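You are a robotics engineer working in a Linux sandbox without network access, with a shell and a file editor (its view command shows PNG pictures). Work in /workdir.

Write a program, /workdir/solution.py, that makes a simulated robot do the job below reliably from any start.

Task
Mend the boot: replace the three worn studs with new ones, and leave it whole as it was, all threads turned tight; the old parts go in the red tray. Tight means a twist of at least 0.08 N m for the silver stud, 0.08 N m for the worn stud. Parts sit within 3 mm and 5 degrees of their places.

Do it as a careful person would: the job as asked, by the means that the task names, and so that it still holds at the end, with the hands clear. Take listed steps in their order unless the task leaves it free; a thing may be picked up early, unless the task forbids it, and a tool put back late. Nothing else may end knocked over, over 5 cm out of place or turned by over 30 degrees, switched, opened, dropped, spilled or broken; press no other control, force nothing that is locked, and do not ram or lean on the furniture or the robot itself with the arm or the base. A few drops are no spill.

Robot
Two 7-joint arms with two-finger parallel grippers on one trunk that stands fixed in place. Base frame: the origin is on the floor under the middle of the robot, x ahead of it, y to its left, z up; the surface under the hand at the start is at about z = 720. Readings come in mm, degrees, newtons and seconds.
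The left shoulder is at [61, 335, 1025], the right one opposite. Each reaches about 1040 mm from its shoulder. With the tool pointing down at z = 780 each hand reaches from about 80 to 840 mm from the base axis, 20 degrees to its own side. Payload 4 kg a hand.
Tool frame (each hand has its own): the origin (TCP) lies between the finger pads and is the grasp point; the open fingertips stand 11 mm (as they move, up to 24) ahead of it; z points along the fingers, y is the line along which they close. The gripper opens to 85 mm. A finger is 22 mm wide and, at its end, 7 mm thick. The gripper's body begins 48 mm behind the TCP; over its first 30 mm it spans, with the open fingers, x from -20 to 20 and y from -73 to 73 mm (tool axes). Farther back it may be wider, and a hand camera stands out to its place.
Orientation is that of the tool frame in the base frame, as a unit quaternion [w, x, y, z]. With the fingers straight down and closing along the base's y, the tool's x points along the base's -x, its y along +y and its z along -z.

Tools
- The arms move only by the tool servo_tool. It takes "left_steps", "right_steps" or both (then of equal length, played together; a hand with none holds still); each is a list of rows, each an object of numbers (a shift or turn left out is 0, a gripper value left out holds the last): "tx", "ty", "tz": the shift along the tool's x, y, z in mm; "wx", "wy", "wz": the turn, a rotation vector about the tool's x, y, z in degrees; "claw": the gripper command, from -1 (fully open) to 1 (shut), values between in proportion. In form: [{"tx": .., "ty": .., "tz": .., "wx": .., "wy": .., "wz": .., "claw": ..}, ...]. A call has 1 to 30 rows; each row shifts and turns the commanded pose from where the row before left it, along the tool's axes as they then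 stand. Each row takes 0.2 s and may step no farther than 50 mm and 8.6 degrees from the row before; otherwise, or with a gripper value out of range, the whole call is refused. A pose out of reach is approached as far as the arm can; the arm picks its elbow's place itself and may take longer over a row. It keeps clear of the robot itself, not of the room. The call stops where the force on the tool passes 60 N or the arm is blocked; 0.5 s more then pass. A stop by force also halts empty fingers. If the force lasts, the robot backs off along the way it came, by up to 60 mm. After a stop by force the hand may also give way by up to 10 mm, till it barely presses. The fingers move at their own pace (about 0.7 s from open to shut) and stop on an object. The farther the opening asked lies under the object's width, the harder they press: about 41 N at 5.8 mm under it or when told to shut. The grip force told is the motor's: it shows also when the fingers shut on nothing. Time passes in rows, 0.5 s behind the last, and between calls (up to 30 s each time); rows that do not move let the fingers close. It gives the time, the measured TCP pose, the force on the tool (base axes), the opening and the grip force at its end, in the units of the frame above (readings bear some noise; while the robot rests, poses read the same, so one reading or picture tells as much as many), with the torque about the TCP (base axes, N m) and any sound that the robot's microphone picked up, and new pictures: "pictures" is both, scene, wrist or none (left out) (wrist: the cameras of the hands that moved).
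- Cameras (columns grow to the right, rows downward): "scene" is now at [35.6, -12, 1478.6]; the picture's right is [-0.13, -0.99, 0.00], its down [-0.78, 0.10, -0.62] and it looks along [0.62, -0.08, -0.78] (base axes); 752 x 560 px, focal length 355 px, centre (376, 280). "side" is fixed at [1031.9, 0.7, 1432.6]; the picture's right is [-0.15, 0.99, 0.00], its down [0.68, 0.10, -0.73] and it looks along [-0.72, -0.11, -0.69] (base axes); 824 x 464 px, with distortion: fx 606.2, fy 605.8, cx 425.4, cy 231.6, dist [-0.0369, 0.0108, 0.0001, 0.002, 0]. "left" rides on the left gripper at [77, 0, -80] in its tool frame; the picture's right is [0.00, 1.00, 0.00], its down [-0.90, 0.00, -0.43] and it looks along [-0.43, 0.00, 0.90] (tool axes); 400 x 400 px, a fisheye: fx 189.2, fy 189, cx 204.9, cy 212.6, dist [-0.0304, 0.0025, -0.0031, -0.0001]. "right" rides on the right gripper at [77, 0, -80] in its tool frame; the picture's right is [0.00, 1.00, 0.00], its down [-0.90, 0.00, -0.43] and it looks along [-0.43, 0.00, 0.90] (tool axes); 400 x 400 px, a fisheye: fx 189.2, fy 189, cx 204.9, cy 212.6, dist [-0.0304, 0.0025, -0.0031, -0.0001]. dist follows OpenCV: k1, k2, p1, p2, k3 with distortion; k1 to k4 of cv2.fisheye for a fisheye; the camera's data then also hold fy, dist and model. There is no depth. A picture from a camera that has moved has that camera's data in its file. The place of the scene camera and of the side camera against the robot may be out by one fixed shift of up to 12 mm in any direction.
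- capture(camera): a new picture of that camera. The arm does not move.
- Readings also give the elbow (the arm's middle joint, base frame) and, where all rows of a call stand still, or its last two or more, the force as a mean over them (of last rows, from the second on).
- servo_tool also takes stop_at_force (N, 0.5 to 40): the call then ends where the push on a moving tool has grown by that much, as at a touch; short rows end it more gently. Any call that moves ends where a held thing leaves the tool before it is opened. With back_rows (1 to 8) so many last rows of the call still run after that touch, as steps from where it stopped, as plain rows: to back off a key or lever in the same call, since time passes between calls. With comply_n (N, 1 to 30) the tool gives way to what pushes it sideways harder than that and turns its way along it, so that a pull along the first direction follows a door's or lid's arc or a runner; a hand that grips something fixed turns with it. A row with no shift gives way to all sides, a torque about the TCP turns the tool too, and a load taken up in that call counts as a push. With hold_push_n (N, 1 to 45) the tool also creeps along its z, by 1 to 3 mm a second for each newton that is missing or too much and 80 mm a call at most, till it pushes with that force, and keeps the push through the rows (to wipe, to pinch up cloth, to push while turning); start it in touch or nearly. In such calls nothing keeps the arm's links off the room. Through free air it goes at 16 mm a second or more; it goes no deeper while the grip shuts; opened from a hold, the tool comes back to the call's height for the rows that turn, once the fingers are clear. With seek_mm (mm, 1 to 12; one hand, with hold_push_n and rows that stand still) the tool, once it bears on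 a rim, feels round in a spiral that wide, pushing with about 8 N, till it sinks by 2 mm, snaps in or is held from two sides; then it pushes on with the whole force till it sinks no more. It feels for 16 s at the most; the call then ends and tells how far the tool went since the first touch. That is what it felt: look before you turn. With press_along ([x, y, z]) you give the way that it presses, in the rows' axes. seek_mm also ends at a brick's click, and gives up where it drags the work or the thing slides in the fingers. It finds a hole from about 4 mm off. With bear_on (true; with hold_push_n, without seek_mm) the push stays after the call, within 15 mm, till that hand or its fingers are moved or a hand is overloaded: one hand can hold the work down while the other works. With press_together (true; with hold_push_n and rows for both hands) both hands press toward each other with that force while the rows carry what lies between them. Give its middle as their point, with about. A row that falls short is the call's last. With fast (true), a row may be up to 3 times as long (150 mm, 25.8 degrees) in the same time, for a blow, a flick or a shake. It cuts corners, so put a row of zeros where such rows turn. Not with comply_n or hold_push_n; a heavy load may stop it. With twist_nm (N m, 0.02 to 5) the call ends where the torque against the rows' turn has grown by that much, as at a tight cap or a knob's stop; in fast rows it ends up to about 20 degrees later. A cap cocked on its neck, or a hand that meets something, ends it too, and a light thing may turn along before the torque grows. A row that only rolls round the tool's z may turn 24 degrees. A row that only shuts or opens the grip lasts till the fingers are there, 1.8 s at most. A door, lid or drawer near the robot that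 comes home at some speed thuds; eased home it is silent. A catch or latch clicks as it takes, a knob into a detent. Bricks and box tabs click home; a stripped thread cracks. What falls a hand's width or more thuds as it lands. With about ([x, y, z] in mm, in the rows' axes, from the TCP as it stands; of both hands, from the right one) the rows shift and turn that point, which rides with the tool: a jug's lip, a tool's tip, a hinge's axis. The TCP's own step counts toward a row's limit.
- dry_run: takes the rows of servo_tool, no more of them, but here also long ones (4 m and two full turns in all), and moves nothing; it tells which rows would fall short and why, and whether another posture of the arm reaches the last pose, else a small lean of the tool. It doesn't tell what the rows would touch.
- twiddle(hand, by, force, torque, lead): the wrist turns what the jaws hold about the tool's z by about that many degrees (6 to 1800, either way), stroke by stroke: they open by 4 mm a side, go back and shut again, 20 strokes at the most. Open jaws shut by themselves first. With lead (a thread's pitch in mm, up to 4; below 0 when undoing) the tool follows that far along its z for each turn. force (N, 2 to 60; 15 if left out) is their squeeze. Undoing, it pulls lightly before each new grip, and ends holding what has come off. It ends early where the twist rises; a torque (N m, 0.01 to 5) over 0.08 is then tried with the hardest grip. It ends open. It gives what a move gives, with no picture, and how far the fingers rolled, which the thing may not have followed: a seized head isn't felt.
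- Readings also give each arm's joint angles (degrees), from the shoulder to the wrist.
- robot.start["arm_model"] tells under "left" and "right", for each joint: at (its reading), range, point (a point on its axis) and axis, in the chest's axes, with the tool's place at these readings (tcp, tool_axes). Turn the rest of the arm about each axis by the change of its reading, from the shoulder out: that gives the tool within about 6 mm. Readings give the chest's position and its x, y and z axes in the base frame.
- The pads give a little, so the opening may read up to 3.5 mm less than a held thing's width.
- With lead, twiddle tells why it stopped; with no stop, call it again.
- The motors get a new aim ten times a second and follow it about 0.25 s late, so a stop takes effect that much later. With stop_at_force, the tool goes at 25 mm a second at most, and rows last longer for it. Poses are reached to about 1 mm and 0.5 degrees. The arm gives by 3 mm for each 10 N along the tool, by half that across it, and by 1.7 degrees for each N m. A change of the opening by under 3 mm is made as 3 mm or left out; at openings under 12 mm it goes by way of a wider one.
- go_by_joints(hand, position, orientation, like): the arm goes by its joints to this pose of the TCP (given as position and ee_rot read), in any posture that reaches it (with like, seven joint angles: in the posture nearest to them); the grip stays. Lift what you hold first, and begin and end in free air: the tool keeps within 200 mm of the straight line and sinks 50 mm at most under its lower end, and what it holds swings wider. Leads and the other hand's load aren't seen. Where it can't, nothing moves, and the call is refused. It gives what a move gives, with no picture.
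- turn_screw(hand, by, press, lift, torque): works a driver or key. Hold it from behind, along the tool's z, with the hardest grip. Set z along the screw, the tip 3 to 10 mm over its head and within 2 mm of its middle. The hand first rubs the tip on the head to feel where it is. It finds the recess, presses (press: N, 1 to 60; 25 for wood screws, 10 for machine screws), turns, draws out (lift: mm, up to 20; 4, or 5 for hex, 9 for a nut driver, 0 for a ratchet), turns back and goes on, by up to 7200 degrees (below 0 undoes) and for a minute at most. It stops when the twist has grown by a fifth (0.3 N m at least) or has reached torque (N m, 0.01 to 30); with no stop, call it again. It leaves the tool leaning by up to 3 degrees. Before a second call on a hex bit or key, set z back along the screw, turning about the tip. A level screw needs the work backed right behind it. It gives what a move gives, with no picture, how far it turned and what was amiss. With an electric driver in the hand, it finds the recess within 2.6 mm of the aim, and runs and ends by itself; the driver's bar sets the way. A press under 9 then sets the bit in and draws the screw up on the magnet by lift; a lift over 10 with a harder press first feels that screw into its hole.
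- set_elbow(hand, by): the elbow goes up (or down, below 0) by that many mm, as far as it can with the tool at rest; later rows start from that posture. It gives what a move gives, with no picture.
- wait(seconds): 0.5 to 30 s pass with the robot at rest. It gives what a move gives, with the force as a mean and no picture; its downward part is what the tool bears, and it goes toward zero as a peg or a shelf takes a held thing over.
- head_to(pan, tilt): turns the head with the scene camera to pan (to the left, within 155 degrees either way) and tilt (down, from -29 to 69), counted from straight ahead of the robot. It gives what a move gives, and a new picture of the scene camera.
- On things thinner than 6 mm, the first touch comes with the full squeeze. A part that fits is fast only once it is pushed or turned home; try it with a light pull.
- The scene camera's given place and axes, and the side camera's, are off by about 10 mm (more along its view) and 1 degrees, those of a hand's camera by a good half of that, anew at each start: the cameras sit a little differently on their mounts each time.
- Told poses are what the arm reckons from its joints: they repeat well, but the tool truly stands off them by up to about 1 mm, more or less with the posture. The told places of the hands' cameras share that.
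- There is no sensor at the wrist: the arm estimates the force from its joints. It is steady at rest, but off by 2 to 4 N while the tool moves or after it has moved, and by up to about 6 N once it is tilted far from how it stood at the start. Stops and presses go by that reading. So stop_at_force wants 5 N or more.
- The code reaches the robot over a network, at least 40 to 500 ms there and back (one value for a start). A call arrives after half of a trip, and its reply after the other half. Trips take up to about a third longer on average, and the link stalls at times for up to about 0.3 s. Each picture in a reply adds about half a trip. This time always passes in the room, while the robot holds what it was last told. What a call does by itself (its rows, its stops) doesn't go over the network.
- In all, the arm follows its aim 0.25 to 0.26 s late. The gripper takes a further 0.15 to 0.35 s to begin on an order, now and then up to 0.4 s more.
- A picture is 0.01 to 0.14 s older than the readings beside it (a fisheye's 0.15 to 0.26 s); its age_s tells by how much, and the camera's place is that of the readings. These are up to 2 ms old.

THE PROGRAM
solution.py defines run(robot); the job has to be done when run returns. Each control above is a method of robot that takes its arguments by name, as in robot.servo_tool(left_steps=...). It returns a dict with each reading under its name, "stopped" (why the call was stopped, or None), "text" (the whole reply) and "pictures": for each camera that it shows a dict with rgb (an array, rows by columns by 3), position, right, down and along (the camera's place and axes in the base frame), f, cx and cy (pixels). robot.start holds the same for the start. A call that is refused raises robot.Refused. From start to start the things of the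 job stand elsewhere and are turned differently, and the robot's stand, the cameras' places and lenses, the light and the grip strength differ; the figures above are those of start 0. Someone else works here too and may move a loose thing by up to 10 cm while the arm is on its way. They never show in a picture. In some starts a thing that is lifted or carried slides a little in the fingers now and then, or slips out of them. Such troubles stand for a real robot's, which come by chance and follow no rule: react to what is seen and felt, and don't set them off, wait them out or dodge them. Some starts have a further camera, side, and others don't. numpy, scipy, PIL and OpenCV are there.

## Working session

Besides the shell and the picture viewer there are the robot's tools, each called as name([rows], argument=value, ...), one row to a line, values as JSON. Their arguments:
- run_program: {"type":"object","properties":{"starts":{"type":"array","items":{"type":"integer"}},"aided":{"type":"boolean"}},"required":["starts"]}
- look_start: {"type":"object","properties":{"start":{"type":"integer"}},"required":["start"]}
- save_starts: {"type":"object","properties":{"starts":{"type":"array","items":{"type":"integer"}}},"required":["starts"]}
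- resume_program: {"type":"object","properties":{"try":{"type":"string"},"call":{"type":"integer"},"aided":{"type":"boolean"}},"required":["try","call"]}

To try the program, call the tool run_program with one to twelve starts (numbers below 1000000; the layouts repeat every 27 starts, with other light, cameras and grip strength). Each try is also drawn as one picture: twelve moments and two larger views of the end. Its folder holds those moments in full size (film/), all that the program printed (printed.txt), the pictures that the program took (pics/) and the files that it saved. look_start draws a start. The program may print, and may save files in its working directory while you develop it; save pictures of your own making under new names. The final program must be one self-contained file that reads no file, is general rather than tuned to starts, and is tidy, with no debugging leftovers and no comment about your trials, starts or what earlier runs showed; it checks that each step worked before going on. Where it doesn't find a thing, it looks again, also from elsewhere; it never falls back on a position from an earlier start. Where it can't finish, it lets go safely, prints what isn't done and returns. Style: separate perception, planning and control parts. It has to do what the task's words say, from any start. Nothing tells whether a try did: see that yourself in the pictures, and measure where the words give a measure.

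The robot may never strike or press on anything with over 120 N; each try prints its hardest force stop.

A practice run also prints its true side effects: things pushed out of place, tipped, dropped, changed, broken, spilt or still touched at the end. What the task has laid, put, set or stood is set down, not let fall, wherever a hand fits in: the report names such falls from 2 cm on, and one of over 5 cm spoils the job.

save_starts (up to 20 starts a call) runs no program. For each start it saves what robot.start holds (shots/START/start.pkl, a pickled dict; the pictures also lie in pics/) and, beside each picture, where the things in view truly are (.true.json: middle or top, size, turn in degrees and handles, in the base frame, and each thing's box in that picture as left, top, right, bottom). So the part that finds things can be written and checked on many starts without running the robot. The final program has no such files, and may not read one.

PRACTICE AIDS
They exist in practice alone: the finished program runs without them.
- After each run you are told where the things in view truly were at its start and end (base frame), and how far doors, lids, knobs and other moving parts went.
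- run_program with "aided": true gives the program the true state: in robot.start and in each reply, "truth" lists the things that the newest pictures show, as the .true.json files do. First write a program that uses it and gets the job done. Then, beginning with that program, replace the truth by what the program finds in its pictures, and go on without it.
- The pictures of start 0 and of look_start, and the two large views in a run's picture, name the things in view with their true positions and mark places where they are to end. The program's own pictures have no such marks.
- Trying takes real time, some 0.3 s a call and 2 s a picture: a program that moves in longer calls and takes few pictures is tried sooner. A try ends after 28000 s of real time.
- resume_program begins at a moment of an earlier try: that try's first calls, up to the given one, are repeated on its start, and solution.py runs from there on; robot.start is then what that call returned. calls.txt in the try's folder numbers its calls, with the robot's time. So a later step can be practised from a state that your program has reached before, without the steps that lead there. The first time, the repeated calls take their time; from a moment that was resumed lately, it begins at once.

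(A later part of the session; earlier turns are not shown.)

View /workdir/runs/028_start169/film.png

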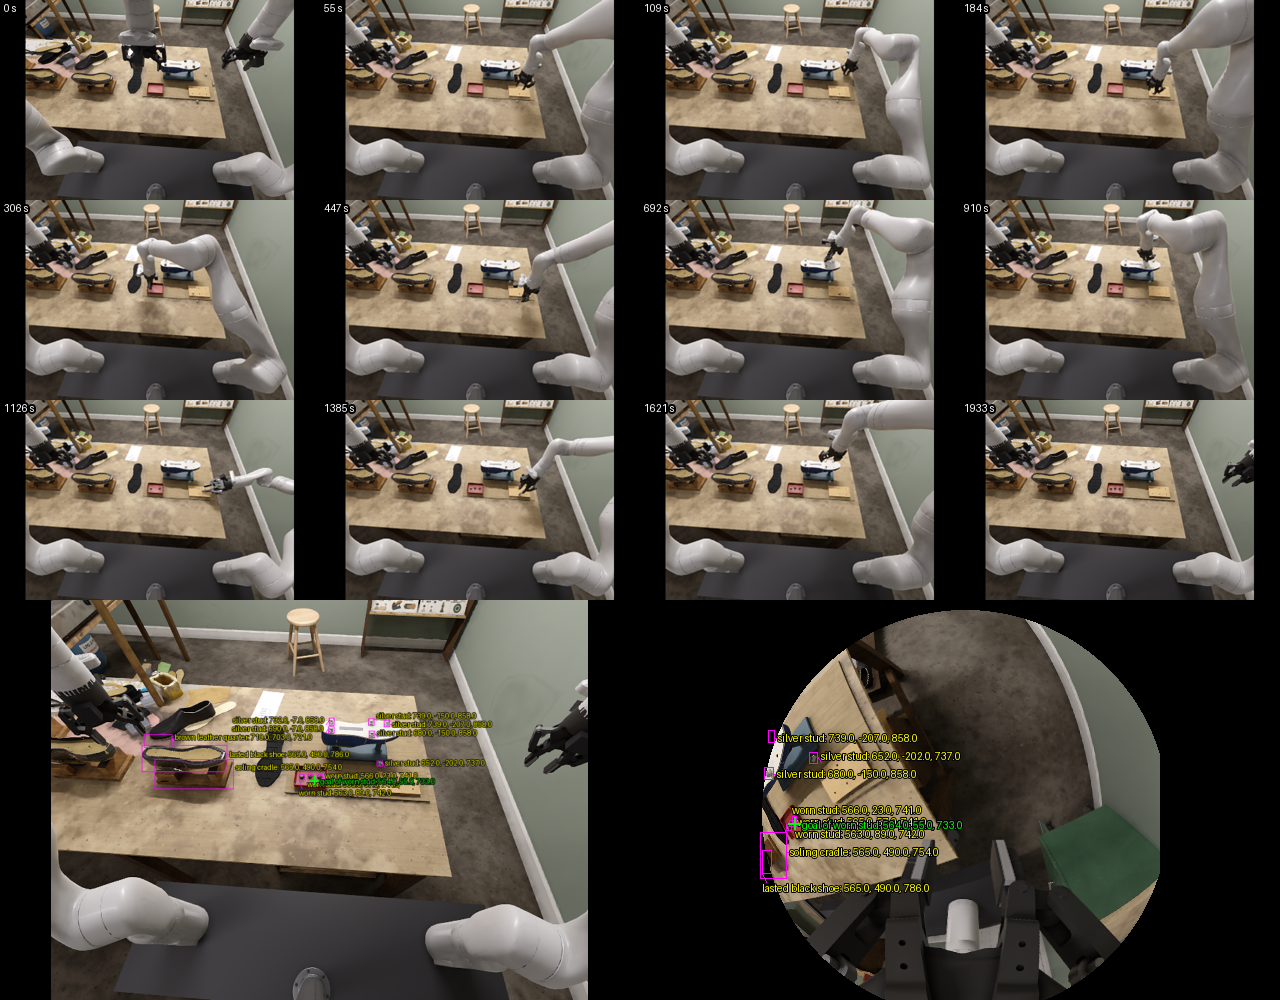

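```bash
cd /workdir && sed -n 520,1000p solution.py
```

```text
def darkness(view):
    return -blur(np.log(view.rgb.mean(2) + 6), 0.6)


def not_black(view):
    bright = blur(view.rgb.mean(2), 0.6)
    return np.clip((bright / np.percentile(bright[view.layer(open_part) > 0], 75) - 0.16) / 0.08, 0, 1)


def edge_field(view):
    """Edges as the cosine and sine of twice their normal's angle, scaled by their strength."""
    xx = xy = yy = 0
    for image, weight in ((view.layer(darkness), 1.0), (view.layer(blueness), 2.0)):
        dx, dy = (cv2.Scharr(image, cv2.CV_32F, *order) * weight / 32 for order in ((1, 0), (0, 1)))
        xx, xy, yy = xx + dx * dx, xy + dx * dy, yy + dy * dy
    strength = np.sqrt(xx + yy) + 1e-6
    return np.dstack([xx - yy, 2 * xy]) * (view.layer(open_part) / strength / (strength + 0.08))[..., None]


def body_map(view, feature, place):
    """Above 0 where a picture shows the feature more strongly than round about the place, below 0 elsewhere."""
    image = view.layer(feature)

    def values(offsets):
        points = place + offsets.reshape(-1, 2) @ view.camera.R[:, :2].T
        return np.append(view.sample(image, points)[view.shows(points)], view.sample(image, place))

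    ground = np.median(values(ring(22, 60)))
    if feature is rustiness:
        ground, contrast = max(ground, 0) + 0.01, 0.05
    else:
        near = values(grid(*[np.arange(-11, 12)] * 2))
        contrast = max(np.percentile(near, 90 if feature is blueness else 70) - ground, 0.15)
    body = np.clip((image - ground) / contrast, 0, 1) * (view.layer(not_black) if feature is blueness else 1)
    return ((body - 0.45) * view.layer(open_part)).astype(np.float32)


class Evidence:
    """What one picture tells about a stud near a place.

    Besides its edges, a worn stud is dark on the sole and rusty elsewhere. A new one has faces that mirror
    the ceiling, but on the white sole only its edges tell.
    """

    def __init__(self, view, kind, place, on_sole):
        self.view, self.shape, self.mirrors = view, SHAPES[kind], kind == 'new'
        if self.mirrors and on_sole:
            self.body, self.edge_weight = np.zeros(view.rgb.shape[:2], np.float32), 4.0
        else:
            feature = blueness if self.mirrors else darkness if on_sole else rustiness
            self.body, self.edge_weight = body_map(view, feature, place), 1.5

    def score(self, pose, shifts=np.zeros((1, 3))):
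        """How well a stud at this pose, moved by each of the shifts, explains the picture."""
        view, shape = self.view, self.shape
        eye = pose.local(view.camera.p)
        offsets = (view.project(pose.p + shifts) - view.project(pose.p))[:, None]
        toward = unit(eye - shape.places)
        facing = (toward * shape.normals).sum(1)
        weights = shape.areas * np.maximum(facing, 0) * ~shape.hidden(shape.places, eye)
        if self.mirrors:
            weights *= np.clip((2 * facing[:, None] * shape.normals - toward) @ pose.R[2] / 0.4 + 0.6, 0, 1)
        used = weights > 0.02
        body = lookup(self.body, view.project(pose(shape.places[used])) + offsets) @ weights[used]
        places, ways = shape.outline(eye)
        pixels = view.project(pose(places))
        steps = view.project(pose(places + 0.5 * ways)) - pixels
        doubled = 2 * np.arctan2(steps[:, 1], steps[:, 0])
        weights = -np.c_[np.cos(doubled), np.sin(doubled)] * length(steps)[:, None] * view.pixel_size(pose.p) * 3
        edges = (lookup(view.layer(edge_field), pixels + offsets) * weights).sum((1, 2))
        return (body + self.edge_weight * edges) / 100


def resting(kind, place, heading, tilt, ground, sunk=False):
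    """The pose of a stud with its middle over a place, resting on the ground or sunk into a hole in it."""
    shape = SHAPES[kind]
    R = spin(heading * UP) @ spin([0, tilt, 0])
    lowest = 0 if sunk else (shape.edges[0] @ R[2]).min()
    return Pose(at_height(place[:2] - (R @ shape.middle)[:2], ground - lowest), R)


class StudFit:
    """Fits the pose of a stud near a place to pictures. It rests on the height `ground`, or is sunk in a hole there."""
    RESTING_TILTS = (91, 111, 35, 0, 180)

    def __init__(self, views, kind, place, bench, ground=None, sunk=False):
        self.kind, self.place, self.sunk = kind, place, sunk
        self.ground = bench.height_at(place) if ground is None else ground
        self.evidence = [Evidence(view, kind, place, bench.on_sole(place)) for view in views]

    def search(self, reach=7.5):
        """The stud that best explains the pictures, of all the ways it may rest."""
        shifts = at_height(grid(*[np.arange(-reach, reach + 0.1, 1.5)] * 2), 0).reshape(-1, 3)
        guesses = []
        for tilt in (0,) if self.sunk else self.RESTING_TILTS:
            for heading in range(0, 60 if tilt % 180 == 0 else 360, 15):
                pose = resting(self.kind, self.place, heading, tilt, self.ground, self.sunk)
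                scores = sum(evidence.score(pose, shifts) for evidence in self.evidence)
                guesses.append((scores.max(), *(self.place + shifts[scores.argmax()])[:2], heading, tilt))
        return max((self.polish(*guess[1:]) for guess in sorted(guesses)[-3:]), key=lambda stud: stud.score)

    def follow(self, stud):
        """The stud as it lies now, given that it has kept its tilt and has hardly moved."""
        return self.polish(*stud.middle[:2], stud.heading, stud.tilt, keep_tilt=True)

    def polish(self, x, y, heading, tilt, keep_tilt=False):
        def pose_of(values):
            dx, dy, turn, tip, lift = np.r_[values, 0, 0][:5]
            return resting(self.kind, np.array([x + dx, y + dy]), heading + 6 * turn, tilt + 6 * tip,
                           self.ground + lift, self.sunk)

        def cost(values):
            pose = pose_of(values)
            straying = 0.02 * (values[3:] ** 2).sum() + max(length(values[:2]) - 4, 0)
            return straying - np.mean([evidence.score(pose)[0] for evidence in self.evidence])

        count = 3 if keep_tilt or tilt % 180 == 0 else 5
        simplex = np.vstack([np.zeros(count), np.eye(count)]) - 0.15
        options = dict(initial_simplex=simplex, xatol=0.08, fatol=0.002)
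        best = minimize(cost, simplex[0], method='Nelder-Mead', options=options)
        return Stud.at(self.kind, pose_of(best.x), -best.fun)


def fit_loose_stud(views, kind, place, bench):
    """The stud that lies near a place, on either side of a step, or stands in one of the block's holes there."""
    grounds = {bench.height_at(at) for at in place + at_height([(0, 0), *ring(9, 8)], 0)}
    stud = max((StudFit(views, kind, at_height(place, ground + 8.5), bench, ground).search(9)
                for ground in grounds if abs(ground - bench.height_at(place)) < 20), key=lambda stud: stud.score)
    hole = min(bench.block(HOLES), key=lambda hole: apart(hole, stud.middle))
    if apart(hole, stud.middle) < 9:
        sunk = StudFit(views, kind, hole + 6 * UP, bench, sunk=True).search(1.5)
        if apart(hole, sunk.middle) < 2.5 and sunk.score > stud.score - 0.1:
            return Stud.at(kind, Pose(hole, sunk.pose.R), sunk.score)
    return stud


def fit_seated_stud(views, kind, socket, bench, reach):
    """The stud that stands in a socket, at any depth of its thread."""
    return max((StudFit(views, kind, socket + (5 + lift) * UP, bench, socket[2] + lift, sunk=True).search(reach)
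                for lift in (0, 2.3, 4.6)), key=lambda stud: stud.score)


# ======================================================================================================
# Perception: searching the bench
# ======================================================================================================

def redness(view):
    """High on the tray, also where it shines pink with glare."""
    image = np.log(blur(view.rgb, 0.7) + 6) @ np.float32([1, -2, 1])
    return image - np.median(image[view.layer(open_part) > 0])


def small_spots(image, size=17):
    disc = cv2.getStructuringElement(cv2.MORPH_ELLIPSE, (size, size))
    return blur(cv2.morphologyEx(blur(image, 1.0), cv2.MORPH_TOPHAT, disc), 1.5)


def grey_spots(view):
    return small_spots(view.layer(blueness)) * cv2.erode(view.layer(not_black), np.ones((3, 3)))


def rusty_spots(view):
    return 3 * small_spots(view.layer(rustiness).clip(-0.01, 0.12), 27)


def log_colour(view):
    return blur(np.log(view.rgb + 20), 0.7)


def past_boot(view, boot, points):
    """Which points the view shows without the boot in between."""
    sole = drawn((200, 400), SOLE * (1.04, 1.15) + (200, 100))
    free = view.shows(points)
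    for z in boot.p[2] - np.array([0, 40, 80]):
        share = np.maximum((z - points[..., 2:]) / (view.camera.p[2] - points[..., 2:]), 0)
        crossing = boot.local(points + share * (view.camera.p - points))[..., :2] + (200, 100)
        free &= (lookup(sole, crossing) < 0.5) | (share[..., 0] == 0)
    return free


def bench_grid(bench, cell, border):
    """Places on and round the board, in rows and columns along the block's axes."""
    x, y, half_x, half_y = BOARD
    return bench.block(grid(np.arange(x - half_x - border, x + half_x + border, cell),
                            np.arange(y - half_y - border, y + half_y + border, cell)))


def local_median(image):
    return (cv2.medianBlur((image * 200 + 128).clip(0, 255).astype(np.uint8), 21) - np.float32(128)) / 200


def change_since(earlier, view, places, height):
    """How much places `height` above the ground differ from what the nearest earlier picture shows behind them."""
    old = min(earlier, key=lambda old: length(old.camera.p - view.camera.p))
    ground = places + (places - view.camera.p) * height / (view.camera.p[2] - places[..., 2:])
    shown = (view.shows(places) & old.shows(ground))[..., None]
    change = (view.sample(view.layer(log_colour), places) - old.sample(old.layer(log_colour), ground)) * shown
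    return (np.abs(change - local_median(change)) * shown - 0.05).max(2).clip(0, 0.2) / 0.2


def spot_studs(views, bench, kind, earlier=()):
    """Places where a loose stud of this kind may lie, the likeliest first: (strength, place).

    What was not there in the earlier pictures counts for more; a new stud on the white sole shows only by that.
    """
    cell, height = 3.0, 10.0
    places = bench_grid(bench, cell, 260)
    ground = np.full(places.shape[:2], bench.table, np.float32)
    for outline, top in bench.surfaces():
        drawn(None, (bench.block.local(outline) - bench.block.local(places[0, 0]))[:, :2] / cell, top, ground)
    places[..., 2] = ground + height
    weights = [past_boot(view, bench.boot, places) * (1.6 / view.pixel_size(places)).clip(max=1.2) ** 4
               for view in views]

    def mean(measure):
        total = sum(weight * measure(view) for view, weight in zip(views, weights))
        return (total / (sum(weights) + 0.25)).astype(np.float32)

    def spots(make):
        return mean(lambda view: view.sample(view.layer(make), places))

    changed = np.zeros_like(ground)
    if earlier:
        changed = blur(mean(lambda view: change_since(earlier, view, places, height)), 1.5)
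        changed = np.maximum(changed - 3 * local_median(changed), 0)
    if kind == 'worn':
        strength = spots(rusty_spots)
    else:
        strength = np.where(ground < bench.boot.p[2] - 1, spots(grey_spots), 0.2 * changed)
    strength += 0.06 * changed
    peaks = (strength == ndimage.maximum_filter(strength, 7)) & (strength > 0.04)
    found = [(value * bench.likelihood(place, change), place - 1.5 * UP)
             for value, change, place in zip(strength[peaks], changed[peaks], places[peaks])]
    return sorted(found, key=lambda spot: -spot[0])


def bare_socket(views, bench, place):
    """Whether all there is to be seen at a place is the hole of a vacant socket."""
    return any(length(socket + 8.5 * UP - place) < 8 and empty_socket(views, socket) is not None
               for socket in map(bench.socket, bench.vacant))


def find_studs(views, bench, kind, white, earlier, count=8):
    """The loose studs of this kind that the pictures may show, the likeliest first: (weight, stud)."""
    found = []
    for strength, place in spot_studs(views, bench, kind, earlier)[:count]:
        clear = [view for view in views if past_boot(view, bench.boot, place + at_height(ring(10, 6), 0)).all()]
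        stud = Stud(kind, place)
        if clear:
            nearest = sorted(clear, key=lambda view: view.pixel_size(place))[:3]
            if bare_socket(nearest[:1], bench, place):
                continue
            fitted = StudFit(nearest, kind, place, bench).search(9 if bench.on_sole(place) else 4.5)
            if fitted.score > 0.5 and kind_by_colour(nearest, fitted, white) == kind:
                stud = fitted
            elif kind_by_colour(nearest, stud, white) not in (kind, None):
                strength *= 0.3
        if strength > 0.02 and not bench.in_socket(stud.middle):
            in_the_way = stud.score > 1 and bench.on_sole(stud.middle)
            found.append((strength * np.clip(stud.score, 0.2, 1.2) * (3 if in_the_way else 1), stud))
    return sorted(found, key=lambda pair: -pair[0])


def sole_white(views, boot):
    """The blueness that white has in this camera's pictures."""
    bare = boot(np.vstack([grid(np.arange(50, 80, 5), np.arange(-12, 13, 6)).reshape(-1, 2),
                           grid(np.arange(-130, -85, 5), [-3, 3]).reshape(-1, 2)]))
    return np.median(np.concatenate([view.sample(view.layer(blueness), bare)[view.shows(bare)] for view in views]))


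def kind_by_colour(views, stud, white):
    """'new' for a grey thing, 'worn' for a rusty brown one and None for any other."""
    blues, rusts = [], []
    for view in views:
        points = stud.middle + np.vstack([ring(radius) for radius in (2, 3.5, 5, 6)]) @ view.camera.R[:, :2].T
        lit = view.sample(view.layer(not_black), points) > 0.5
        blues.append(np.percentile(view.sample(view.layer(blueness), points[lit] if lit.sum() > 10 else points), 80))
        rusts.append(np.median(view.sample(view.layer(rustiness), points)))
    blue, rust = max(blues) - white, np.mean(rusts)
    return 'new' if -0.13 < blue < 0.2 and rust < 0.05 else 'worn' if -0.55 < blue < -0.1 and rust > 0.02 else None


def find_tray(views, bench):
    """The pose of the red tray's underside, or None if the pictures do not show all of it."""
    cell = 1.5
    places = at_height(bench_grid(bench, cell, 150), bench.table + BOARD_TOP + TRAY_RIM)
    red = seen = 0
    for view in views:
        weights = past_boot(view, bench.boot, places) / view.pixel_size(places) ** 4
        red += weights * (view.sample(view.layer(redness), places) > 0.4)
        seen += weights
    labels, count = ndimage.label(ndimage.binary_opening(ndimage.binary_fill_holes(red > 0.8 * seen), iterations=2))
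    for label in range(1, count + 1):
        middle, size, yaw = cv2.minAreaRect(places[labels == label][:, :2].astype(np.float32))
        excess = np.sort(size)[::-1] - 2 * np.array(TRAY_HALF)
        if -9 < excess.min() and excess.max() < 18:
            return Pose.flat(*middle, bench.height_under_tray(middle), yaw + 90 * (size[1] > size[0]))
    return None


def tray_contents(view, tray):
    """The places of the things that lie in the tray, or None if the tray is not where it was."""
    cell = 1.0
    places = tray(at_height(grid(*[np.arange(-half + 8, half - 7, cell) for half in TRAY_HALF]), TRAY_FLOOR + 8))
    shown, red = view.shows(places), view.sample(view.layer(redness), places) > 0.33
    if shown.mean() < 0.25 or red[shown].mean() < 0.6:
        return None
    labels, count = ndimage.label(ndimage.binary_opening(shown & ~red, iterations=3))
    found = []
    for label in range(1, count + 1):
        blob = places[labels == label]
        blob = blob[np.argsort(blob @ np.linalg.svd(blob - blob.mean(0), full_matrices=False)[2][0])]
        found += [part.mean(0) for part in np.array_split(blob, max(1, round(len(blob) * cell ** 2 / 270)))]
    return found


def brownness(views, boot, white):
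    """For each socket, how much browner than the sole the stud in it looks."""
    total = weight = 0
    studs = boot(SOCKETS)[:, None] + at_height(ring(3.5, 8), 11)
    for view in views:
        from_above = view.camera.p[2] > boot.p[2] + 150
        weights = from_above * view.shows(studs).all(1) / view.pixel_size(studs[:, 0]) ** 2
        total += weights * (white - view.sample(view.layer(blueness), studs).mean(1))
        weight += weights
    return total / (weight + 1e-6)


# ======================================================================================================
# Planning: what stands where, what the arm can reach and the ways there
# ======================================================================================================

@dataclass
class Bench:
    """What is known of the work place. The boot's pose is that of its sole, the block's that of its top."""
    table: float
    boot: Pose
    block: Pose
    tray: Pose = None
    loose: list = field(default_factory=list)       # the studs that lie about
    vacant: list = field(default_factory=list)      # the sockets without a stud

    @classmethod
    def about(cls, boot):
        """The bench as it may be expected round a boot."""
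        return cls(boot.p[2] - SOLE_TOP, boot, boot * Pose.flat(*BLOCK_FROM_BOOT, BLOCK_TOP - SOLE_TOP, 0))

    def socket(self, index):
        return self.boot(SOCKETS[index])

    def forget(self, place):
        self.loose = [stud for stud in self.loose if apart(stud.middle, place) > 15]

    @property
    def board(self):
        return self.block(box(*BOARD))

    def surfaces(self):
        """The level tops that a stud may lie on, as (outline, height), lowest first."""
        tops = [(self.board, self.table + BOARD_TOP)]
        if self.tray:
            tops.append((self.tray(box(0, 0, *TRAY_HALF)), self.tray.p[2] + TRAY_FLOOR))
        return tops + [(self.boot(box(*PLATE)), self.table + PLATE_TOP),
                       (self.block(box(*BLOCK)), self.block.p[2]), (self.boot(SOLE), self.boot.p[2])]

    def solids(self, without=None):
        """All obstacles as upright prisms (outline, height), but for the stud at `without`."""
        prisms = self.surfaces() + [(self.boot(SOLE * (1.03, 1.1)), self.boot.p[2])]
        if self.tray:
            (a, b), half = TRAY_HALF, TRAY_WALL / 2
            walls = [box(side * (a - half), 0, half, b) for side in (-1, 1)]
            walls += [box(0, side * (b - half), a, half) for side in (-1, 1)]
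            prisms += [(self.tray(wall), self.tray.p[2] + TRAY_RIM) for wall in walls]
        studs = [(place, 10, place[2] + 17) for place in self.boot(SOCKETS)]
        studs += [(stud.middle, 12, stud.middle[2] + 12) for stud in self.loose]
        return prisms + [(place[:2] + ring(radius), top) for place, radius, top in studs
                         if without is None or apart(place, without) > 12]

    def height_at(self, place):
        tops = [top for outline, top in self.surfaces() if inside(outline, place) >= 0 and top < place[2] + 20]
        return max([self.table, *tops])

    def on_sole(self, place):
        return place[2] > self.boot.p[2] - 20

    def on_block(self, place):
        return inside(self.block(box(*BLOCK)), place) >= 0

    def in_hole(self, stud):
        return stud.tilt < 10 and apart(self.block(HOLES), stud.middle).min() < 0.5

    def in_tray(self, place):
        return self.tray is not None and inside(self.tray(box(0, 0, *TRAY_HALF)), place) > -3

    def in_socket(self, place):
        return apart(self.boot(np.delete(SOCKETS, self.vacant, axis=0)), place).min() < 12

    def likelihood(self, place, change):
        """How likely a spot in a picture is a loose stud, going by its place and by how much that has changed."""
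        if self.in_socket(place):
            return 0.0
        if self.in_tray(place) or inside(self.boot(box(*PLATE)), place) > -3 and not self.on_sole(place):
            return max(0.2, 2 * change)
        return max(1 / (1 + (min(inside(self.board, place), 0) / 80) ** 2), 2 * change)

    def height_under_tray(self, middle):
        return self.table + BOARD_TOP * (inside(self.board, middle) > 0)


def inside(outline, place):
    """How far a place lies inside an outline; below 0 outside."""
    return cv2.pointPolygonTest(outline[:, :2].astype(np.float32), (float(place[0]), float(place[1])), True)


class Room:
    """Distances to the obstacles on the bench."""
    SIZE = 1000

    def __init__(self, bench, without=None):
        self.floor = bench.table
        self.corner = bench.boot.p[:2] - self.SIZE / 2
        self.layers = []
        free = np.ones((self.SIZE, self.SIZE), np.uint8)
        prisms = sorted(bench.solids(without), key=lambda prism: -prism[1])
        for top, group in itertools.groupby(prisms, key=lambda prism: round(prism[1])):
            for outline, _ in group:
                drawn(None, outline[:, :2] - self.corner, 0, free)
            self.layers.append((top, cv2.distanceTransform(free, cv2.DIST_L2, 5)))
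        self.top = self.layers[0][0]

    def distance(self, points, above=-np.inf):
        """From points to the nearest obstacle that is higher than `above`."""
        cells = np.clip(points[..., :2] - self.corner + 0.5, 0, self.SIZE - 1).astype(int)
        z = points[..., 2]
        nearest = z - self.floor if self.floor > above else np.full(z.shape, 1000.0)
        for top, aside in self.layers:
            if top > above:
                nearest = np.minimum(nearest, np.hypot(aside[cells[..., 1], cells[..., 0]], np.maximum(z - top, 0)))
        return nearest

    def in_sight(self, eye, target, size=10.0):
        along = np.arange(3 * size, length(eye - target), 5.0)
        return self.distance(target + along[:, None] * unit(eye - target)).min() > size


@functools.lru_cache
def hand_balls(gap):
    """Balls (x, y, z, radius) in tool axes that mark the skin of the gripper, its camera and the wrist."""
    points = []
    for part in gripper_parts(gap):
        lower, upper = part[:4], part[4:]
        spacing = 6 if lower[0, 2] > 0 else 13
        for share in np.linspace(0, 1, math.ceil((lower[0, 2] - upper[0, 2]) / spacing) + 1):
            corners = lower + share * (upper - lower)
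            points += [*corners, *(corners[[0, 1, 2]] + corners[[2, 3, 3]]) / 2]
    points += itertools.product((-54, -40), (-17, 0, 17), (-84, -104, -123))
    balls = [(*point, 0) for point in points] + [(84, 0, -94, 26), (50, 0, -105, 22)]
    balls += [(47, y, -162, 30) for y in (-25, 25)]
    return np.array(balls + [(0, 0, z, 46) for z in np.linspace(-125, -WRIST_TO_TCP, 7)])


class Linkage:
    """The reach of one arm, reckoned with its elbow up."""
    ROLL_LIMIT, TWIST_LIMIT, LEAST_BEND = 160.0, 130.0, 25.0

    def __init__(self, shoulder):
        self.shoulder = np.array(shoulder, float)

    def outward(self, place):
        return azimuth(np.asarray(place)[:2] - self.shoulder[:2])

    @staticmethod
    def wrist(pose):
        return pose.p - WRIST_TO_TCP * pose.z

    def stretch(self, pose):
        return length(self.wrist(pose) - self.shoulder)

    def strain(self, places):
        """The stretch that it takes to have the fingertips at all of these places with the hand upright."""
```

```bash
cd /workdir && sed -n 1000,1480p solution.py
```

```text
        """The stretch that it takes to have the fingertips at all of these places with the hand upright."""
        return max(self.stretch(Pose(place + FINGERTIP * UP, pointing(0))) for place in places)

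    def elbow(self, pose):
        along = unit(self.wrist(pose) - self.shoulder)
        span = min(self.stretch(pose), UPPER_ARM + FOREARM - 1)
        foot = (span ** 2 + UPPER_ARM ** 2 - FOREARM ** 2) / (2 * span)
        rise = math.sqrt(max(UPPER_ARM ** 2 - foot ** 2, 0))
        return self.shoulder + foot * along + rise * unit(UP - along[2] * along)

    def wrist_angles(self, pose):
        """The wrist's three angles: the forearm's twist, the bend, and the roll (0: camera facing outward)."""
        elbow = self.elbow(pose)
        forearm = unit(self.wrist(pose) - elbow)
        hinge = unit(np.cross(elbow - self.shoulder, forearm))
        twist = azimuth((pose.z @ np.cross(hinge, forearm), pose.z @ hinge))
        return twist, angle_between(forearm, pose.z), azimuth(forearm @ pose.R)

    def roll(self, pose):
        return self.wrist_angles(pose)[2]

    def joints(self, pose):
        """About the joint angles of a right arm with the tool pointing down at this pose."""
        upper, fore = self.elbow(pose) - self.shoulder, self.wrist(pose) - self.elbow(pose)
        _, bend, roll = self.wrist_angles(pose)
        return np.array([self.outward(pose.p), angle_between(upper, UP), 0, angle_between(upper, fore), 0, bend, roll])

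    def reaches(self, pose):
        twist, bend, roll = self.wrist_angles(pose)
        return (self.stretch(pose) <= REACH and abs(twist) < self.TWIST_LIMIT and self.LEAST_BEND < bend < 110
                and abs(roll) <= self.ROLL_LIMIT)

    def within_reach(self, pose, about=None):
        """The pose, leaned as far as it takes to keep both the elbow and the wrist from going straight."""
        too_far = self.stretch(pose) > REACH
        axis = level(self.outward(pose.p) + (-90 if too_far else 90))
        for lean in range(0, 50, 2):
            leaned = pose.turned(lean * axis, about)
            twist, bend, _ = self.wrist_angles(leaned)
            if self.stretch(leaned) <= REACH if too_far else bend > self.LEAST_BEND and abs(twist) < self.TWIST_LIMIT:
                break
        return leaned

    def clearance(self, room, poses, gap, above=-np.inf):
        """The least distance of the hand and the forearm from the obstacles, over all poses."""
        balls = hand_balls(math.ceil(gap))
        shares = np.linspace(0.15, 0.9, 6)[:, None]
        centres = np.array([np.vstack([pose(balls[:, :3]), self.wrist(pose) * (1 - shares) + self.elbow(pose) * shares])
                            for pose in poses])
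        return (room.distance(centres, above) - np.r_[balls[:, 3], np.full(len(shares), 46)]).min()

    def column(self, pose, z):
        """The poses from this one straight up to the height z, kept within reach."""
        rise = max(z - pose.p[2], 0)
        heights = np.linspace(0, rise, math.ceil(rise / 30) + 1)
        return [self.within_reach(pose.shifted(height * UP)) for height in heights]

    def glide(self, start, goal):
        """Poses along the straight line to the goal, turning the way round that the wrist allows."""
        (swing, facing), (goal_swing, goal_facing) = swing_and_facing(start.R), swing_and_facing(goal.R)
        roll_change = self.roll(goal) - self.roll(start)
        turn = roll_change + wrap(goal_facing - facing - roll_change)
        angle = math.hypot(turn, length(goal_swing - swing))
        count = max(1, math.ceil(length(goal.p - start.p) / 40), math.ceil(angle / 8))
        return [self.within_reach(Pose(start.p + share * (goal.p - start.p),
                                       spin(swing + share * (goal_swing - swing)) @ pointing(facing + share * turn)))
                for share in np.linspace(0, 1, count + 1)]

    def route(self, room, start, goal, gap, margin=18.0):
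        """A way up, across and down, as low as the obstacles allow: a list of legs."""
        if self.clearance(room, [goal], gap) < 0.5:
            raise Trouble('there is no room for the hand at the next pose')
        margin = min([margin] + [0.9 * self.clearance(room, [end], gap) for end in (start, goal)])
        lowest = max(start.p[2], goal.p[2])
        for z in (None, *np.arange(lowest, max(lowest, room.top) + 160, 20)):
            up, down = ([end] if z is None else self.column(end, z) for end in (start, goal))
            across = self.glide(up[-1], down[-1])
            dense = [Pose((a.p + b.p) / 2, a.R) for a, b in zip(across, across[1:])] + across
            needed = margin if length(up[-1].p - down[-1].p) < 30 else max(margin, 15)
            if self.clearance(room, dense, gap) >= max(needed, 4):
                return [leg for leg in (up[1:], across[1:], down[-2::-1]) if leg]
        raise Trouble('there is no free way to the next pose')


# ======================================================================================================
# Planning: views, grasps and turns
# ======================================================================================================

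def pose_to_view(linkage, spot, inward=False):
    """The tool pose that has its camera at `spot` and looking down, on the hand's far side or else the near one."""
    roll, lean = (135, 10) if inward else (0, 25)
    return linkage.within_reach(tool_with(spot, CAMERA, pointing(linkage.outward(spot) + roll, lean)), spot)


def pose_over_boot(linkage, bench):
    return pose_to_view(linkage, at_height(bench.boot.p - 60 * level(linkage.outward(bench.boot.p)), bench.table + 360))


def survey_poses(linkage, bench, shift):
    """Poses from which the hand's camera sees both sides of the boot, the board and the table before it."""
    board = bench.block([(-320, 275), (-120, 275), (80, 250), (90, 0), (-120, 0), (-320, 0)])
    spots = [(spot - 35 * level(linkage.outward(spot)), False) for spot in board]
    spots += [(bench.boot.p - 300 * level(azimuth(bench.boot.p) + side), True) for side in (-25, 25)]
    poses = [pose_to_view(linkage, at_height(spot + shift, bench.table + 310), inward) for spot, inward in spots]
    return [pose for pose in poses
            if 330 < linkage.stretch(pose) <= REACH and abs(linkage.roll(pose)) < linkage.ROLL_LIMIT]


def poses_round(linkage, room, target, gap, rolls, nearest=60, aheads=(25, 60, 0)):
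    """Tool poses that show the target from near by, one for each roll of the wrist that leaves room."""
    chosen = []
    for roll in rolls:
        for depth, extra, ahead in itertools.product(range(nearest, 260, 25), (0, -20, 20, -40, 40), aheads):
            R = pointing(linkage.outward(target) + roll + extra)
            pose = linkage.within_reach(tool_with(target, (ahead, 0, depth), R), target)
            if (linkage.reaches(pose) and room.in_sight(pose(CAMERA), target)
                    and linkage.clearance(room, linkage.column(pose, room.top + 50), gap) > 15):
                chosen.append(pose)
                break
    return chosen


def cheapest(linkage, room, options, ground, enough=8.0):
    """Of options (cost, pose, opening, ...) the one that is cheap, in reach and has room from above, or None."""
    best, least = None, np.inf
    for cost, pose, opening, *more in sorted(options, key=lambda option: option[0]):
        if cost >= least:
            break
        total = cost if linkage.reaches(pose) else np.inf
        for height in (pose.p[2], room.top + 50):
            if total < least:
                spare = min(linkage.clearance(room, linkage.column(pose, height), opening, ground + 1), enough)
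                total = cost + 4 * (1 - spare / enough) ** 2 if spare >= 1 else np.inf
        if total < least:
            best, least = (total, pose, opening, *more), total
    return best


def lowest_tip(pose, gap):
    return pose(np.vstack(gripper_parts(gap)[:2]))[:, 2].min()


def plan_touch(linkage, bench, things, roll):
    """The pose with the fingertips on the block, away from the things on it: (pose, opening)."""
    spots = bench.block([(0, 0), (-30, 0), (30, 0)])
    spot = max(spots, key=lambda at: min([40] + [apart(at, thing) for thing in things]))
    options = []
    for turn in range(-120, 121, 30):
        pose = Pose(spot + FINGERTIP * UP, pointing(linkage.outward(spot) + turn))
        options.append((abs(turn - roll) / 400, linkage.within_reach(pose, spot), 14))
    best = cheapest(linkage, Room(bench), options, spot[2], 30)
    if best is None:
        raise Trouble('there is no room on the block')
    return best[1:]


def level_lean(axis):
    """The tool's lean at which an axis that is fixed in it lies level."""
    return wrap(azimuth((axis[0], axis[2])), 180)


def pinches(stud, facings):
    """For each facing of the hand: (facing, the middle between the fingers' touches on the stud, its width)."""
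    skin = stud.pose(SHAPES[stud.kind].edges[0])
    for facing in facings:
        along = skin @ level(facing + 90)
        touches = [skin[np.abs(along - end) < 0.5].mean(0) for end in (along.min(), along.max())]
        yield facing, np.mean(touches, axis=0), np.ptp(along)


def pinch_cost(stud, R, width):
    """How poor a grip is with these tool axes: wide, or holding a new stud so that it cannot be laid flat."""
    cost = width / 3
    if stud.kind == 'new' and abs(stud.tilt - 90) > 10:
        cost += max(abs(level_lean(stud.pose.z @ R)) - 30, 0) / 8 if abs(stud.pose.z @ R[:, 1]) < 0.3 else 8
    return cost


def plan_pick(linkage, bench, stud, failed):
    """A grasp from above for a loose stud that is unlike the failed ones, as (cost, pose, opening), or None.

    Where room is short, the stud lies off the middle of the pads, or nearer to one finger, which sweeps it in.
    """
    room, ground = Room(bench, stud.middle), bench.height_at(stud.middle)
    facings = np.r_[stud.heading + np.arange(0, 360, 15), bench.block.yaw + np.arange(0, 360, 90)]
    spreads = [(14, 0), (9, 0), (5, 0), (8, 8), (8, -8), (8, 16), (8, -16)]
    options = []
    for (facing, target, width), lean, side_lean in itertools.product(
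            pinches(stud, facings), (0, *np.outer((5, 10, 20, 30, 40), (-1, 1)).flat), (0, -7, 7)):
        R = pointing(facing, lean, side_lean)
        if linkage.stretch(tool_with(target, (0, 0, FINGERTIP), R)) > REACH + 15:
            continue
        cost = pinch_cost(stud, R, width) + abs(lean) / 15 + abs(side_lean) / 5
        cost += abs(wrap(facing - linkage.outward(target))) / 400
        cost += sum(3 for pose in failed if apart(pose.p, target) < 30 and angle_between(pose.R[:, 0], R[:, 0]) < 25)
        for (spare, aside), along in itertools.product(spreads, (0, -3, 3, -5.5, 5.5, -8, 8)):
            opening = width + spare + 2 * abs(aside)
            dip = PAD_HALF * abs(R[2, 0]) + (opening / 2 + 7.5) * abs(R[2, 1]) + along * R[2, 0] + aside * R[2, 1]
            sink = min((target[2] - dip - ground - 1.5) / -R[2, 2], 10)
            if sink >= 3:
                options.append((cost + (14 - spare) / 8 + abs(aside) / 8 + (along / 5) ** 2,
                                tool_with(target, (along, aside, FINGERTIP - sink), R), opening))
    return cheapest(linkage, room, options, ground)


RAISE_LEAN, RAISE_OPENING = 62.0, 32.0


def raising_grasp(stud_pose, ground):
    """The leaning grasp on a stud that lies flat: the fingertips take the hexagon and leave the pin free."""
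    facing = azimuth(stud_pose.z) + 180
    reach = 2 * PAD_HALF * math.cos(math.radians(RAISE_LEAN)) - 1.4
    low_corner = at_height(stud_pose.p - reach * level(facing), ground + 0.8)
    return tool_with(low_corner, (-PAD_HALF, 0, FINGERTIP), pointing(facing, RAISE_LEAN))


def raising_cost(linkage, room, stud_pose, ground):
    """How awkward the leaning grasp is for the arm; infinite where it cannot be made."""
    pose = raising_grasp(stud_pose, ground)
    twist, bend, _ = linkage.wrist_angles(pose)
    if not linkage.reaches(pose):
        return np.inf
    spare = linkage.clearance(room, [pose, pose.shifted(30 * UP)], RAISE_OPENING, ground + 1)
    if spare < 10:
        return np.inf
    return (max(linkage.stretch(pose) - 660, 0) / 40 + max(abs(twist) - 95, 0) / 20 + max(abs(bend - 75) - 20, 0) / 15
            + max(60 - spare, 0) / 25)


def can_raise(linkage, bench, stud):
    return (bench.on_block(stud.middle) and abs(stud.tilt - 90) < 10
            and raising_cost(linkage, Room(bench, stud.middle), stud.pose, bench.block.p[2]) < 4)


def plan_laying(linkage, raiser, bench, held):
    """The pose that lays a held new stud on the block, turned so that the arm `raiser` can raise it."""
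    room, axis, ground, kind = Room(bench), held.z, bench.block.p[2], 'new'
    lean = np.clip(level_lean(axis), -30, 45) if abs(axis[1]) < 0.7 else 0
    options = []
    for spot, heading in itertools.product((-25, 25), range(0, 360, 10)):
        place = bench.block((spot, 0))
        awkward = [raising_cost(raiser, room, resting(kind, place, heading + slack, 90, ground), ground)
                   for slack in (-12, 12)]
        R = pointing(heading - azimuth(pointing(0, lean) @ axis), lean)
        pose = linkage.within_reach(tool_with(place + 12 * UP, held(SHAPES[kind].middle), R), place + 12 * UP)
        lowest = min(lowest_tip(pose, RAISE_OPENING), (pose * held)(SHAPES[kind].edges[0])[:, 2].min())
        cost = min(max(awkward), 20) + (spot > 0) + abs(linkage.roll(pose)) / 400 + angle_between(pose.z, R[:, 2]) / 4
        options.append((cost, pose.shifted((ground - lowest) * UP), RAISE_OPENING))
    best = cheapest(linkage, room, options, ground, 20)
    if best is None:
        raise Trouble('there is no room on the block')
    return best[1]


def plan_standing(linkage, bench, held, facing):
    """The pose that has a held stud upright with its pin's end at the mouth of a hole: (pose, hole)."""
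    lean = azimuth((-held.z[2], held.z[0]))
    options = []
    for hole, turn in itertools.product(bench.block(HOLES), (0, -30, 30, -60, 60)):
        pose = tool_with(hole, held((0, 0, -PIN_LENGTH)), pointing(facing + turn, lean))
        cost = abs(turn) / 60 + apart(hole, bench.block((-25, 0))) / 40 + apart(hole, linkage.shoulder) / 100
        options.append((cost, pose, RAISE_OPENING, hole))
    best = cheapest(linkage, Room(bench), options, bench.block.p[2], 20)
    if best is None:
        raise Trouble("there is no room at the block's holes")
    return best[1], best[3]


def plan_drop(linkage, bench, held, taken):
    """The pose that sets a held worn stud on the tray's floor, away from the places taken: (pose, opening)."""
    tray, floor, shape, opening = bench.tray, bench.tray.p[2] + TRAY_FLOOR, SHAPES['worn'], 26
    options = []
    for x, y in itertools.product((-34, -17, 0, 17, 34), (-18, -9, 0, 9, 18)):
        place = tray((x, y))
        nearest = min([50] + [apart(place, other) for other in taken])
        for turn, lean in itertools.product(range(0, 360, 30), (0, 15, 30)) if nearest > 24 else ():
            pose = tool_with(place, held(shape.middle), pointing(tray.yaw + turn, lean))
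            lowest = min(lowest_tip(pose, opening), (pose * held)(shape.edges[0])[:, 2].min())
            cost = (50 - nearest) / 10 + lean / 10 - math.hypot(x, y) / 30 + abs(linkage.roll(pose)) / 400
            options.append((cost, pose.shifted((floor - lowest) * UP), opening))
    best = cheapest(linkage, Room(bench), options, floor)
    if best is None:
        raise Trouble('there is no room for the hand in the tray')
    return best[1:]


@dataclass
class Turning:
    """How a hand turns the upright stud whose axis goes through `foot`.

    The hand keeps its lean, faces between `low` and `high`, and has the stud at `offset` along the tool's x.
    """
    foot: np.ndarray
    lean: float
    offset: float
    low: float = 0.0
    high: float = 0.0
    OPENING = 25.0

    def grip(self, facing, height=2.0):
        """The grasp with the fingertips `height` above the foot."""
        rise = height + (self.offset + PAD_HALF) * math.sin(math.radians(self.lean))
        return tool_with(self.foot + rise * UP, (self.offset, 0, FINGERTIP), pointing(facing, self.lean))

    def arc(self, start, end, height=2.0):
        count = max(1, math.ceil(abs(end - start) / (8 if self.lean else 12) - 1e-6))
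        return [self.grip(facing, height) for facing in np.linspace(start, end, count + 1)[1:]]

    def stud_at_mouth(self, kind):
        """In tool axes, the stud that is gripped at the sole while it stands at the mouth of its thread."""
        return Stud.at(kind, self.grip(0).inverse() * Pose.flat(*self.foot + (PIN_LENGTH - 0.5) * UP, 90))

    def first(self, flats, way):
        """The facing at which a stroke starts, lined up with flats that are gripped at the facing `flats`."""
        return self.low + (flats - self.low + 1e-6) % 60 if way > 0 else self.high - (self.high - flats + 1e-6) % 60


def plan_turning(linkage, bench, foot):
    """The most upright way to turn the stud at `foot` in long enough strokes."""
    room, outward = Room(bench, foot), linkage.outward(foot)
    for lean, needed in ((0, 120), (12, 90), (20, 60), (28, 60), (28, 30)):
        turning = Turning(foot, lean, -4.0 if lean else 0.0)

        def free(turn):
            poses = [turning.grip(outward + side * turn, 10) for side in (-1, 1)]
            return (all(map(linkage.reaches, poses))
                    and linkage.clearance(room, poses, turning.OPENING, foot[2] + 20) > 5)

        half = 30 * len(list(itertools.takewhile(free, range(30, 151, 30))))
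        if half >= needed:
            return replace(turning, low=outward - half, high=outward + half)
    raise Trouble('the socket is out of reach')


def plan_lifting(linkage, bench, stud, turning, height):
    """The grasp on a stud that stands in the block that suits its turning later on: (pose, opening)."""
    at_hole = replace(turning, foot=stud.pose.p)
    options = [(abs(wrap(facing - turning.high)) / 400, at_hole.grip(facing, height), 30)
               for facing in stud.heading + np.arange(30, 360, 60)]
    best = cheapest(linkage, Room(bench, stud.middle), options, stud.pose.p[2], 15)
    if best is None:
        raise Trouble('there is no room to grip the stud in the block')
    return best[1:]


# ======================================================================================================
# Control: moving one arm
# ======================================================================================================

SHUT = 0


class Arm:
    """One arm: its latest readings, the pose it was last told, and its basic moves."""

    def __init__(self, robot, side):
        self.robot, self.side = robot, side
        self.mirror = np.array([1, 1, 1, 1, 1, 1, 1] if side == 'right' else [-1, 1, -1, 1, -1, 1, -1])
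        start = robot.start
        shoulder = np.array(start['arm_model'][side]['point'][1]) @ np.array(start['chest axes'])
        self.linkage = Linkage(shoulder + start['chest position'])
        self.parked = self.closed = False
        self.mount = self.white = None      # the camera's error on its mount, and how it shows white
        self.load = None                    # the loose stud in the fingers, in tool axes
        self.read(start)
        self.aim = self.pose

    def read(self, reply):
        w, x, y, z = reply[self.side + '_ee_rot']
        self.pose = Pose(reply[self.side + '_position'], Rotation.from_quat([x, y, z, w]).as_matrix())
        self.gap = reply[self.side + '_finger_gap']
        self.force = np.array(reply[self.side + '_ft_force'])
        self.joints = reply[self.side + '_joint angles'] * self.mirror
        if not self.holding:
            self.load = None

    @property
    def holding(self):
        return self.closed and self.gap > 9

    def rows_to(self, pose):
        """The rows that take the commanded pose to this one."""
        shift, turn = self.aim.step_to(pose)
        rolling = length(turn[:2]) < 0.02 and length(shift[:2]) < 0.02
        if rolling:
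            shift[:2] = turn[:2] = 0
        count = max(1, math.ceil(length(shift) / 48), math.ceil(length(turn) / (12.05 if rolling else 8.5)))
        rows = []
        for i in range(count):
            step = shift @ spin(turn * i / count) / count
            rows.append(dict(zip(('tx', 'ty', 'tz', 'wx', 'wy', 'wz'), map(float, [*step, *turn / count]))))
        self.aim = self.aim * Pose(shift, spin(turn))
        return rows

    def play(self, steps, **options):
        """Goes through steps: a pose to go to, a number for an opening, or None to rest for a row.

        Returns why the arm was stopped, or None.
        """
        rows = []
        for step in steps:
            if isinstance(step, Pose):
                rows += self.rows_to(step)
            elif step is None:
                rows.append({})
            else:
                rows.append({'claw': float(1 - 2 * step / FULLY_OPEN)})
                self.closed = step == SHUT
        self.parked = False
        for first in range(0, len(rows), 30):
            reply = self.robot.servo_tool(**{self.side + '_steps': rows[first:first + 30]}, **options)
            self.read(reply)
            if reply['stopped']:
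                self.aim = self.pose
                return reply['stopped']
        return None

    def move(self, steps, **options):
        """Plays steps that end in free air, where the measured pose corrects the commanded one."""
        stopped = self.play(steps, **options)
        shift, turn = self.pose.step_to(self.aim)
        self.aim = self.pose * Pose(shift * min(0.6, 0.7 / (length(shift) + 1e-9)),
                                    spin(turn * min(0.6, 0.3 / (length(turn) + 1e-9))))
        return stopped

    def settle(self, pose, within=0.5):
        for _ in range(3):
            shift, turn = self.pose.step_to(pose)
            if length(shift) < within and length(turn) < 0.6:
                break
            self.move([pose, None])

    def travel(self, room, goal, gap=None):
        """Goes to a pose in free air, round the obstacles; with `gap`, the fingers first take that opening."""
        legs = self.linkage.route(room, self.aim, goal, gap or self.gap)
        steps = [step for leg in legs for step in (*leg, None)]
        if gap is not None and abs(gap - self.gap) > 2:
            steps.insert(len(legs[0]) if len(legs) > 1 and gap > self.gap else 0, gap)
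        carrying = self.load is not None
        stopped = self.move(steps + [None])
        if carrying and not self.holding:
            raise Trouble('the stud slipped out of the fingers')
        shift, turn = self.pose.step_to(goal)
        if length(shift) > 8 or length(turn) > 4:
            raise Trouble(f'the {self.side} hand did not get where it was sent ({stopped})')

    def swing_to(self, goal):
        """Goes by the joints to a pose well above everything, and takes the elbow-up posture there."""
        x, y, z, w = map(float, Rotation.from_matrix(goal.R).as_quat())
        like = self.linkage.joints(goal) * self.mirror
        try:
            self.read(self.robot.go_by_joints(hand=self.side, position=goal.p.tolist(), orientation=[w, x, y, z],
                                              like=like.tolist()))
        except self.robot.Refused:
            self.move(self.linkage.glide(self.aim, goal) + [None])
        self.aim = self.pose

    def rise(self, z):
        self.move(self.linkage.column(self.aim, z)[1:] + [None])

    def back_off(self):
        """Draws the hand up from whatever it was about; it keeps a loose stud and lets go of anything else."""
        self.aim = self.pose
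        for _ in range(2):
            if self.closed and self.load is None:
                self.play([self.gap + 8] if self.gap < FULLY_OPEN - 8 else [FULLY_OPEN])
            if not self.play(self.linkage.column(self.aim, self.aim.p[2] + 30)[1:] + [None], stop_at_force=15):
                break
            self.load = None

    def line(self, goal, step):
        """Poses along the straight line from the commanded pose, at most `step` apart."""
        count = max(1, math.ceil(length(goal.p - self.aim.p) / step))
        return [Pose(self.aim.p + (goal.p - self.aim.p) * (i + 1) / count, goal.R) for i in range(count)]

    def feel(self, goal, force=6.0, step=1.0):
        """Goes slowly toward a pose and tells whether it touched something on the way."""
        return self.play(self.line(goal, step), stop_at_force=force) is not None

    def look(self):
        picture = self.robot.capture(camera=self.side)['pictures'][self.side]
```

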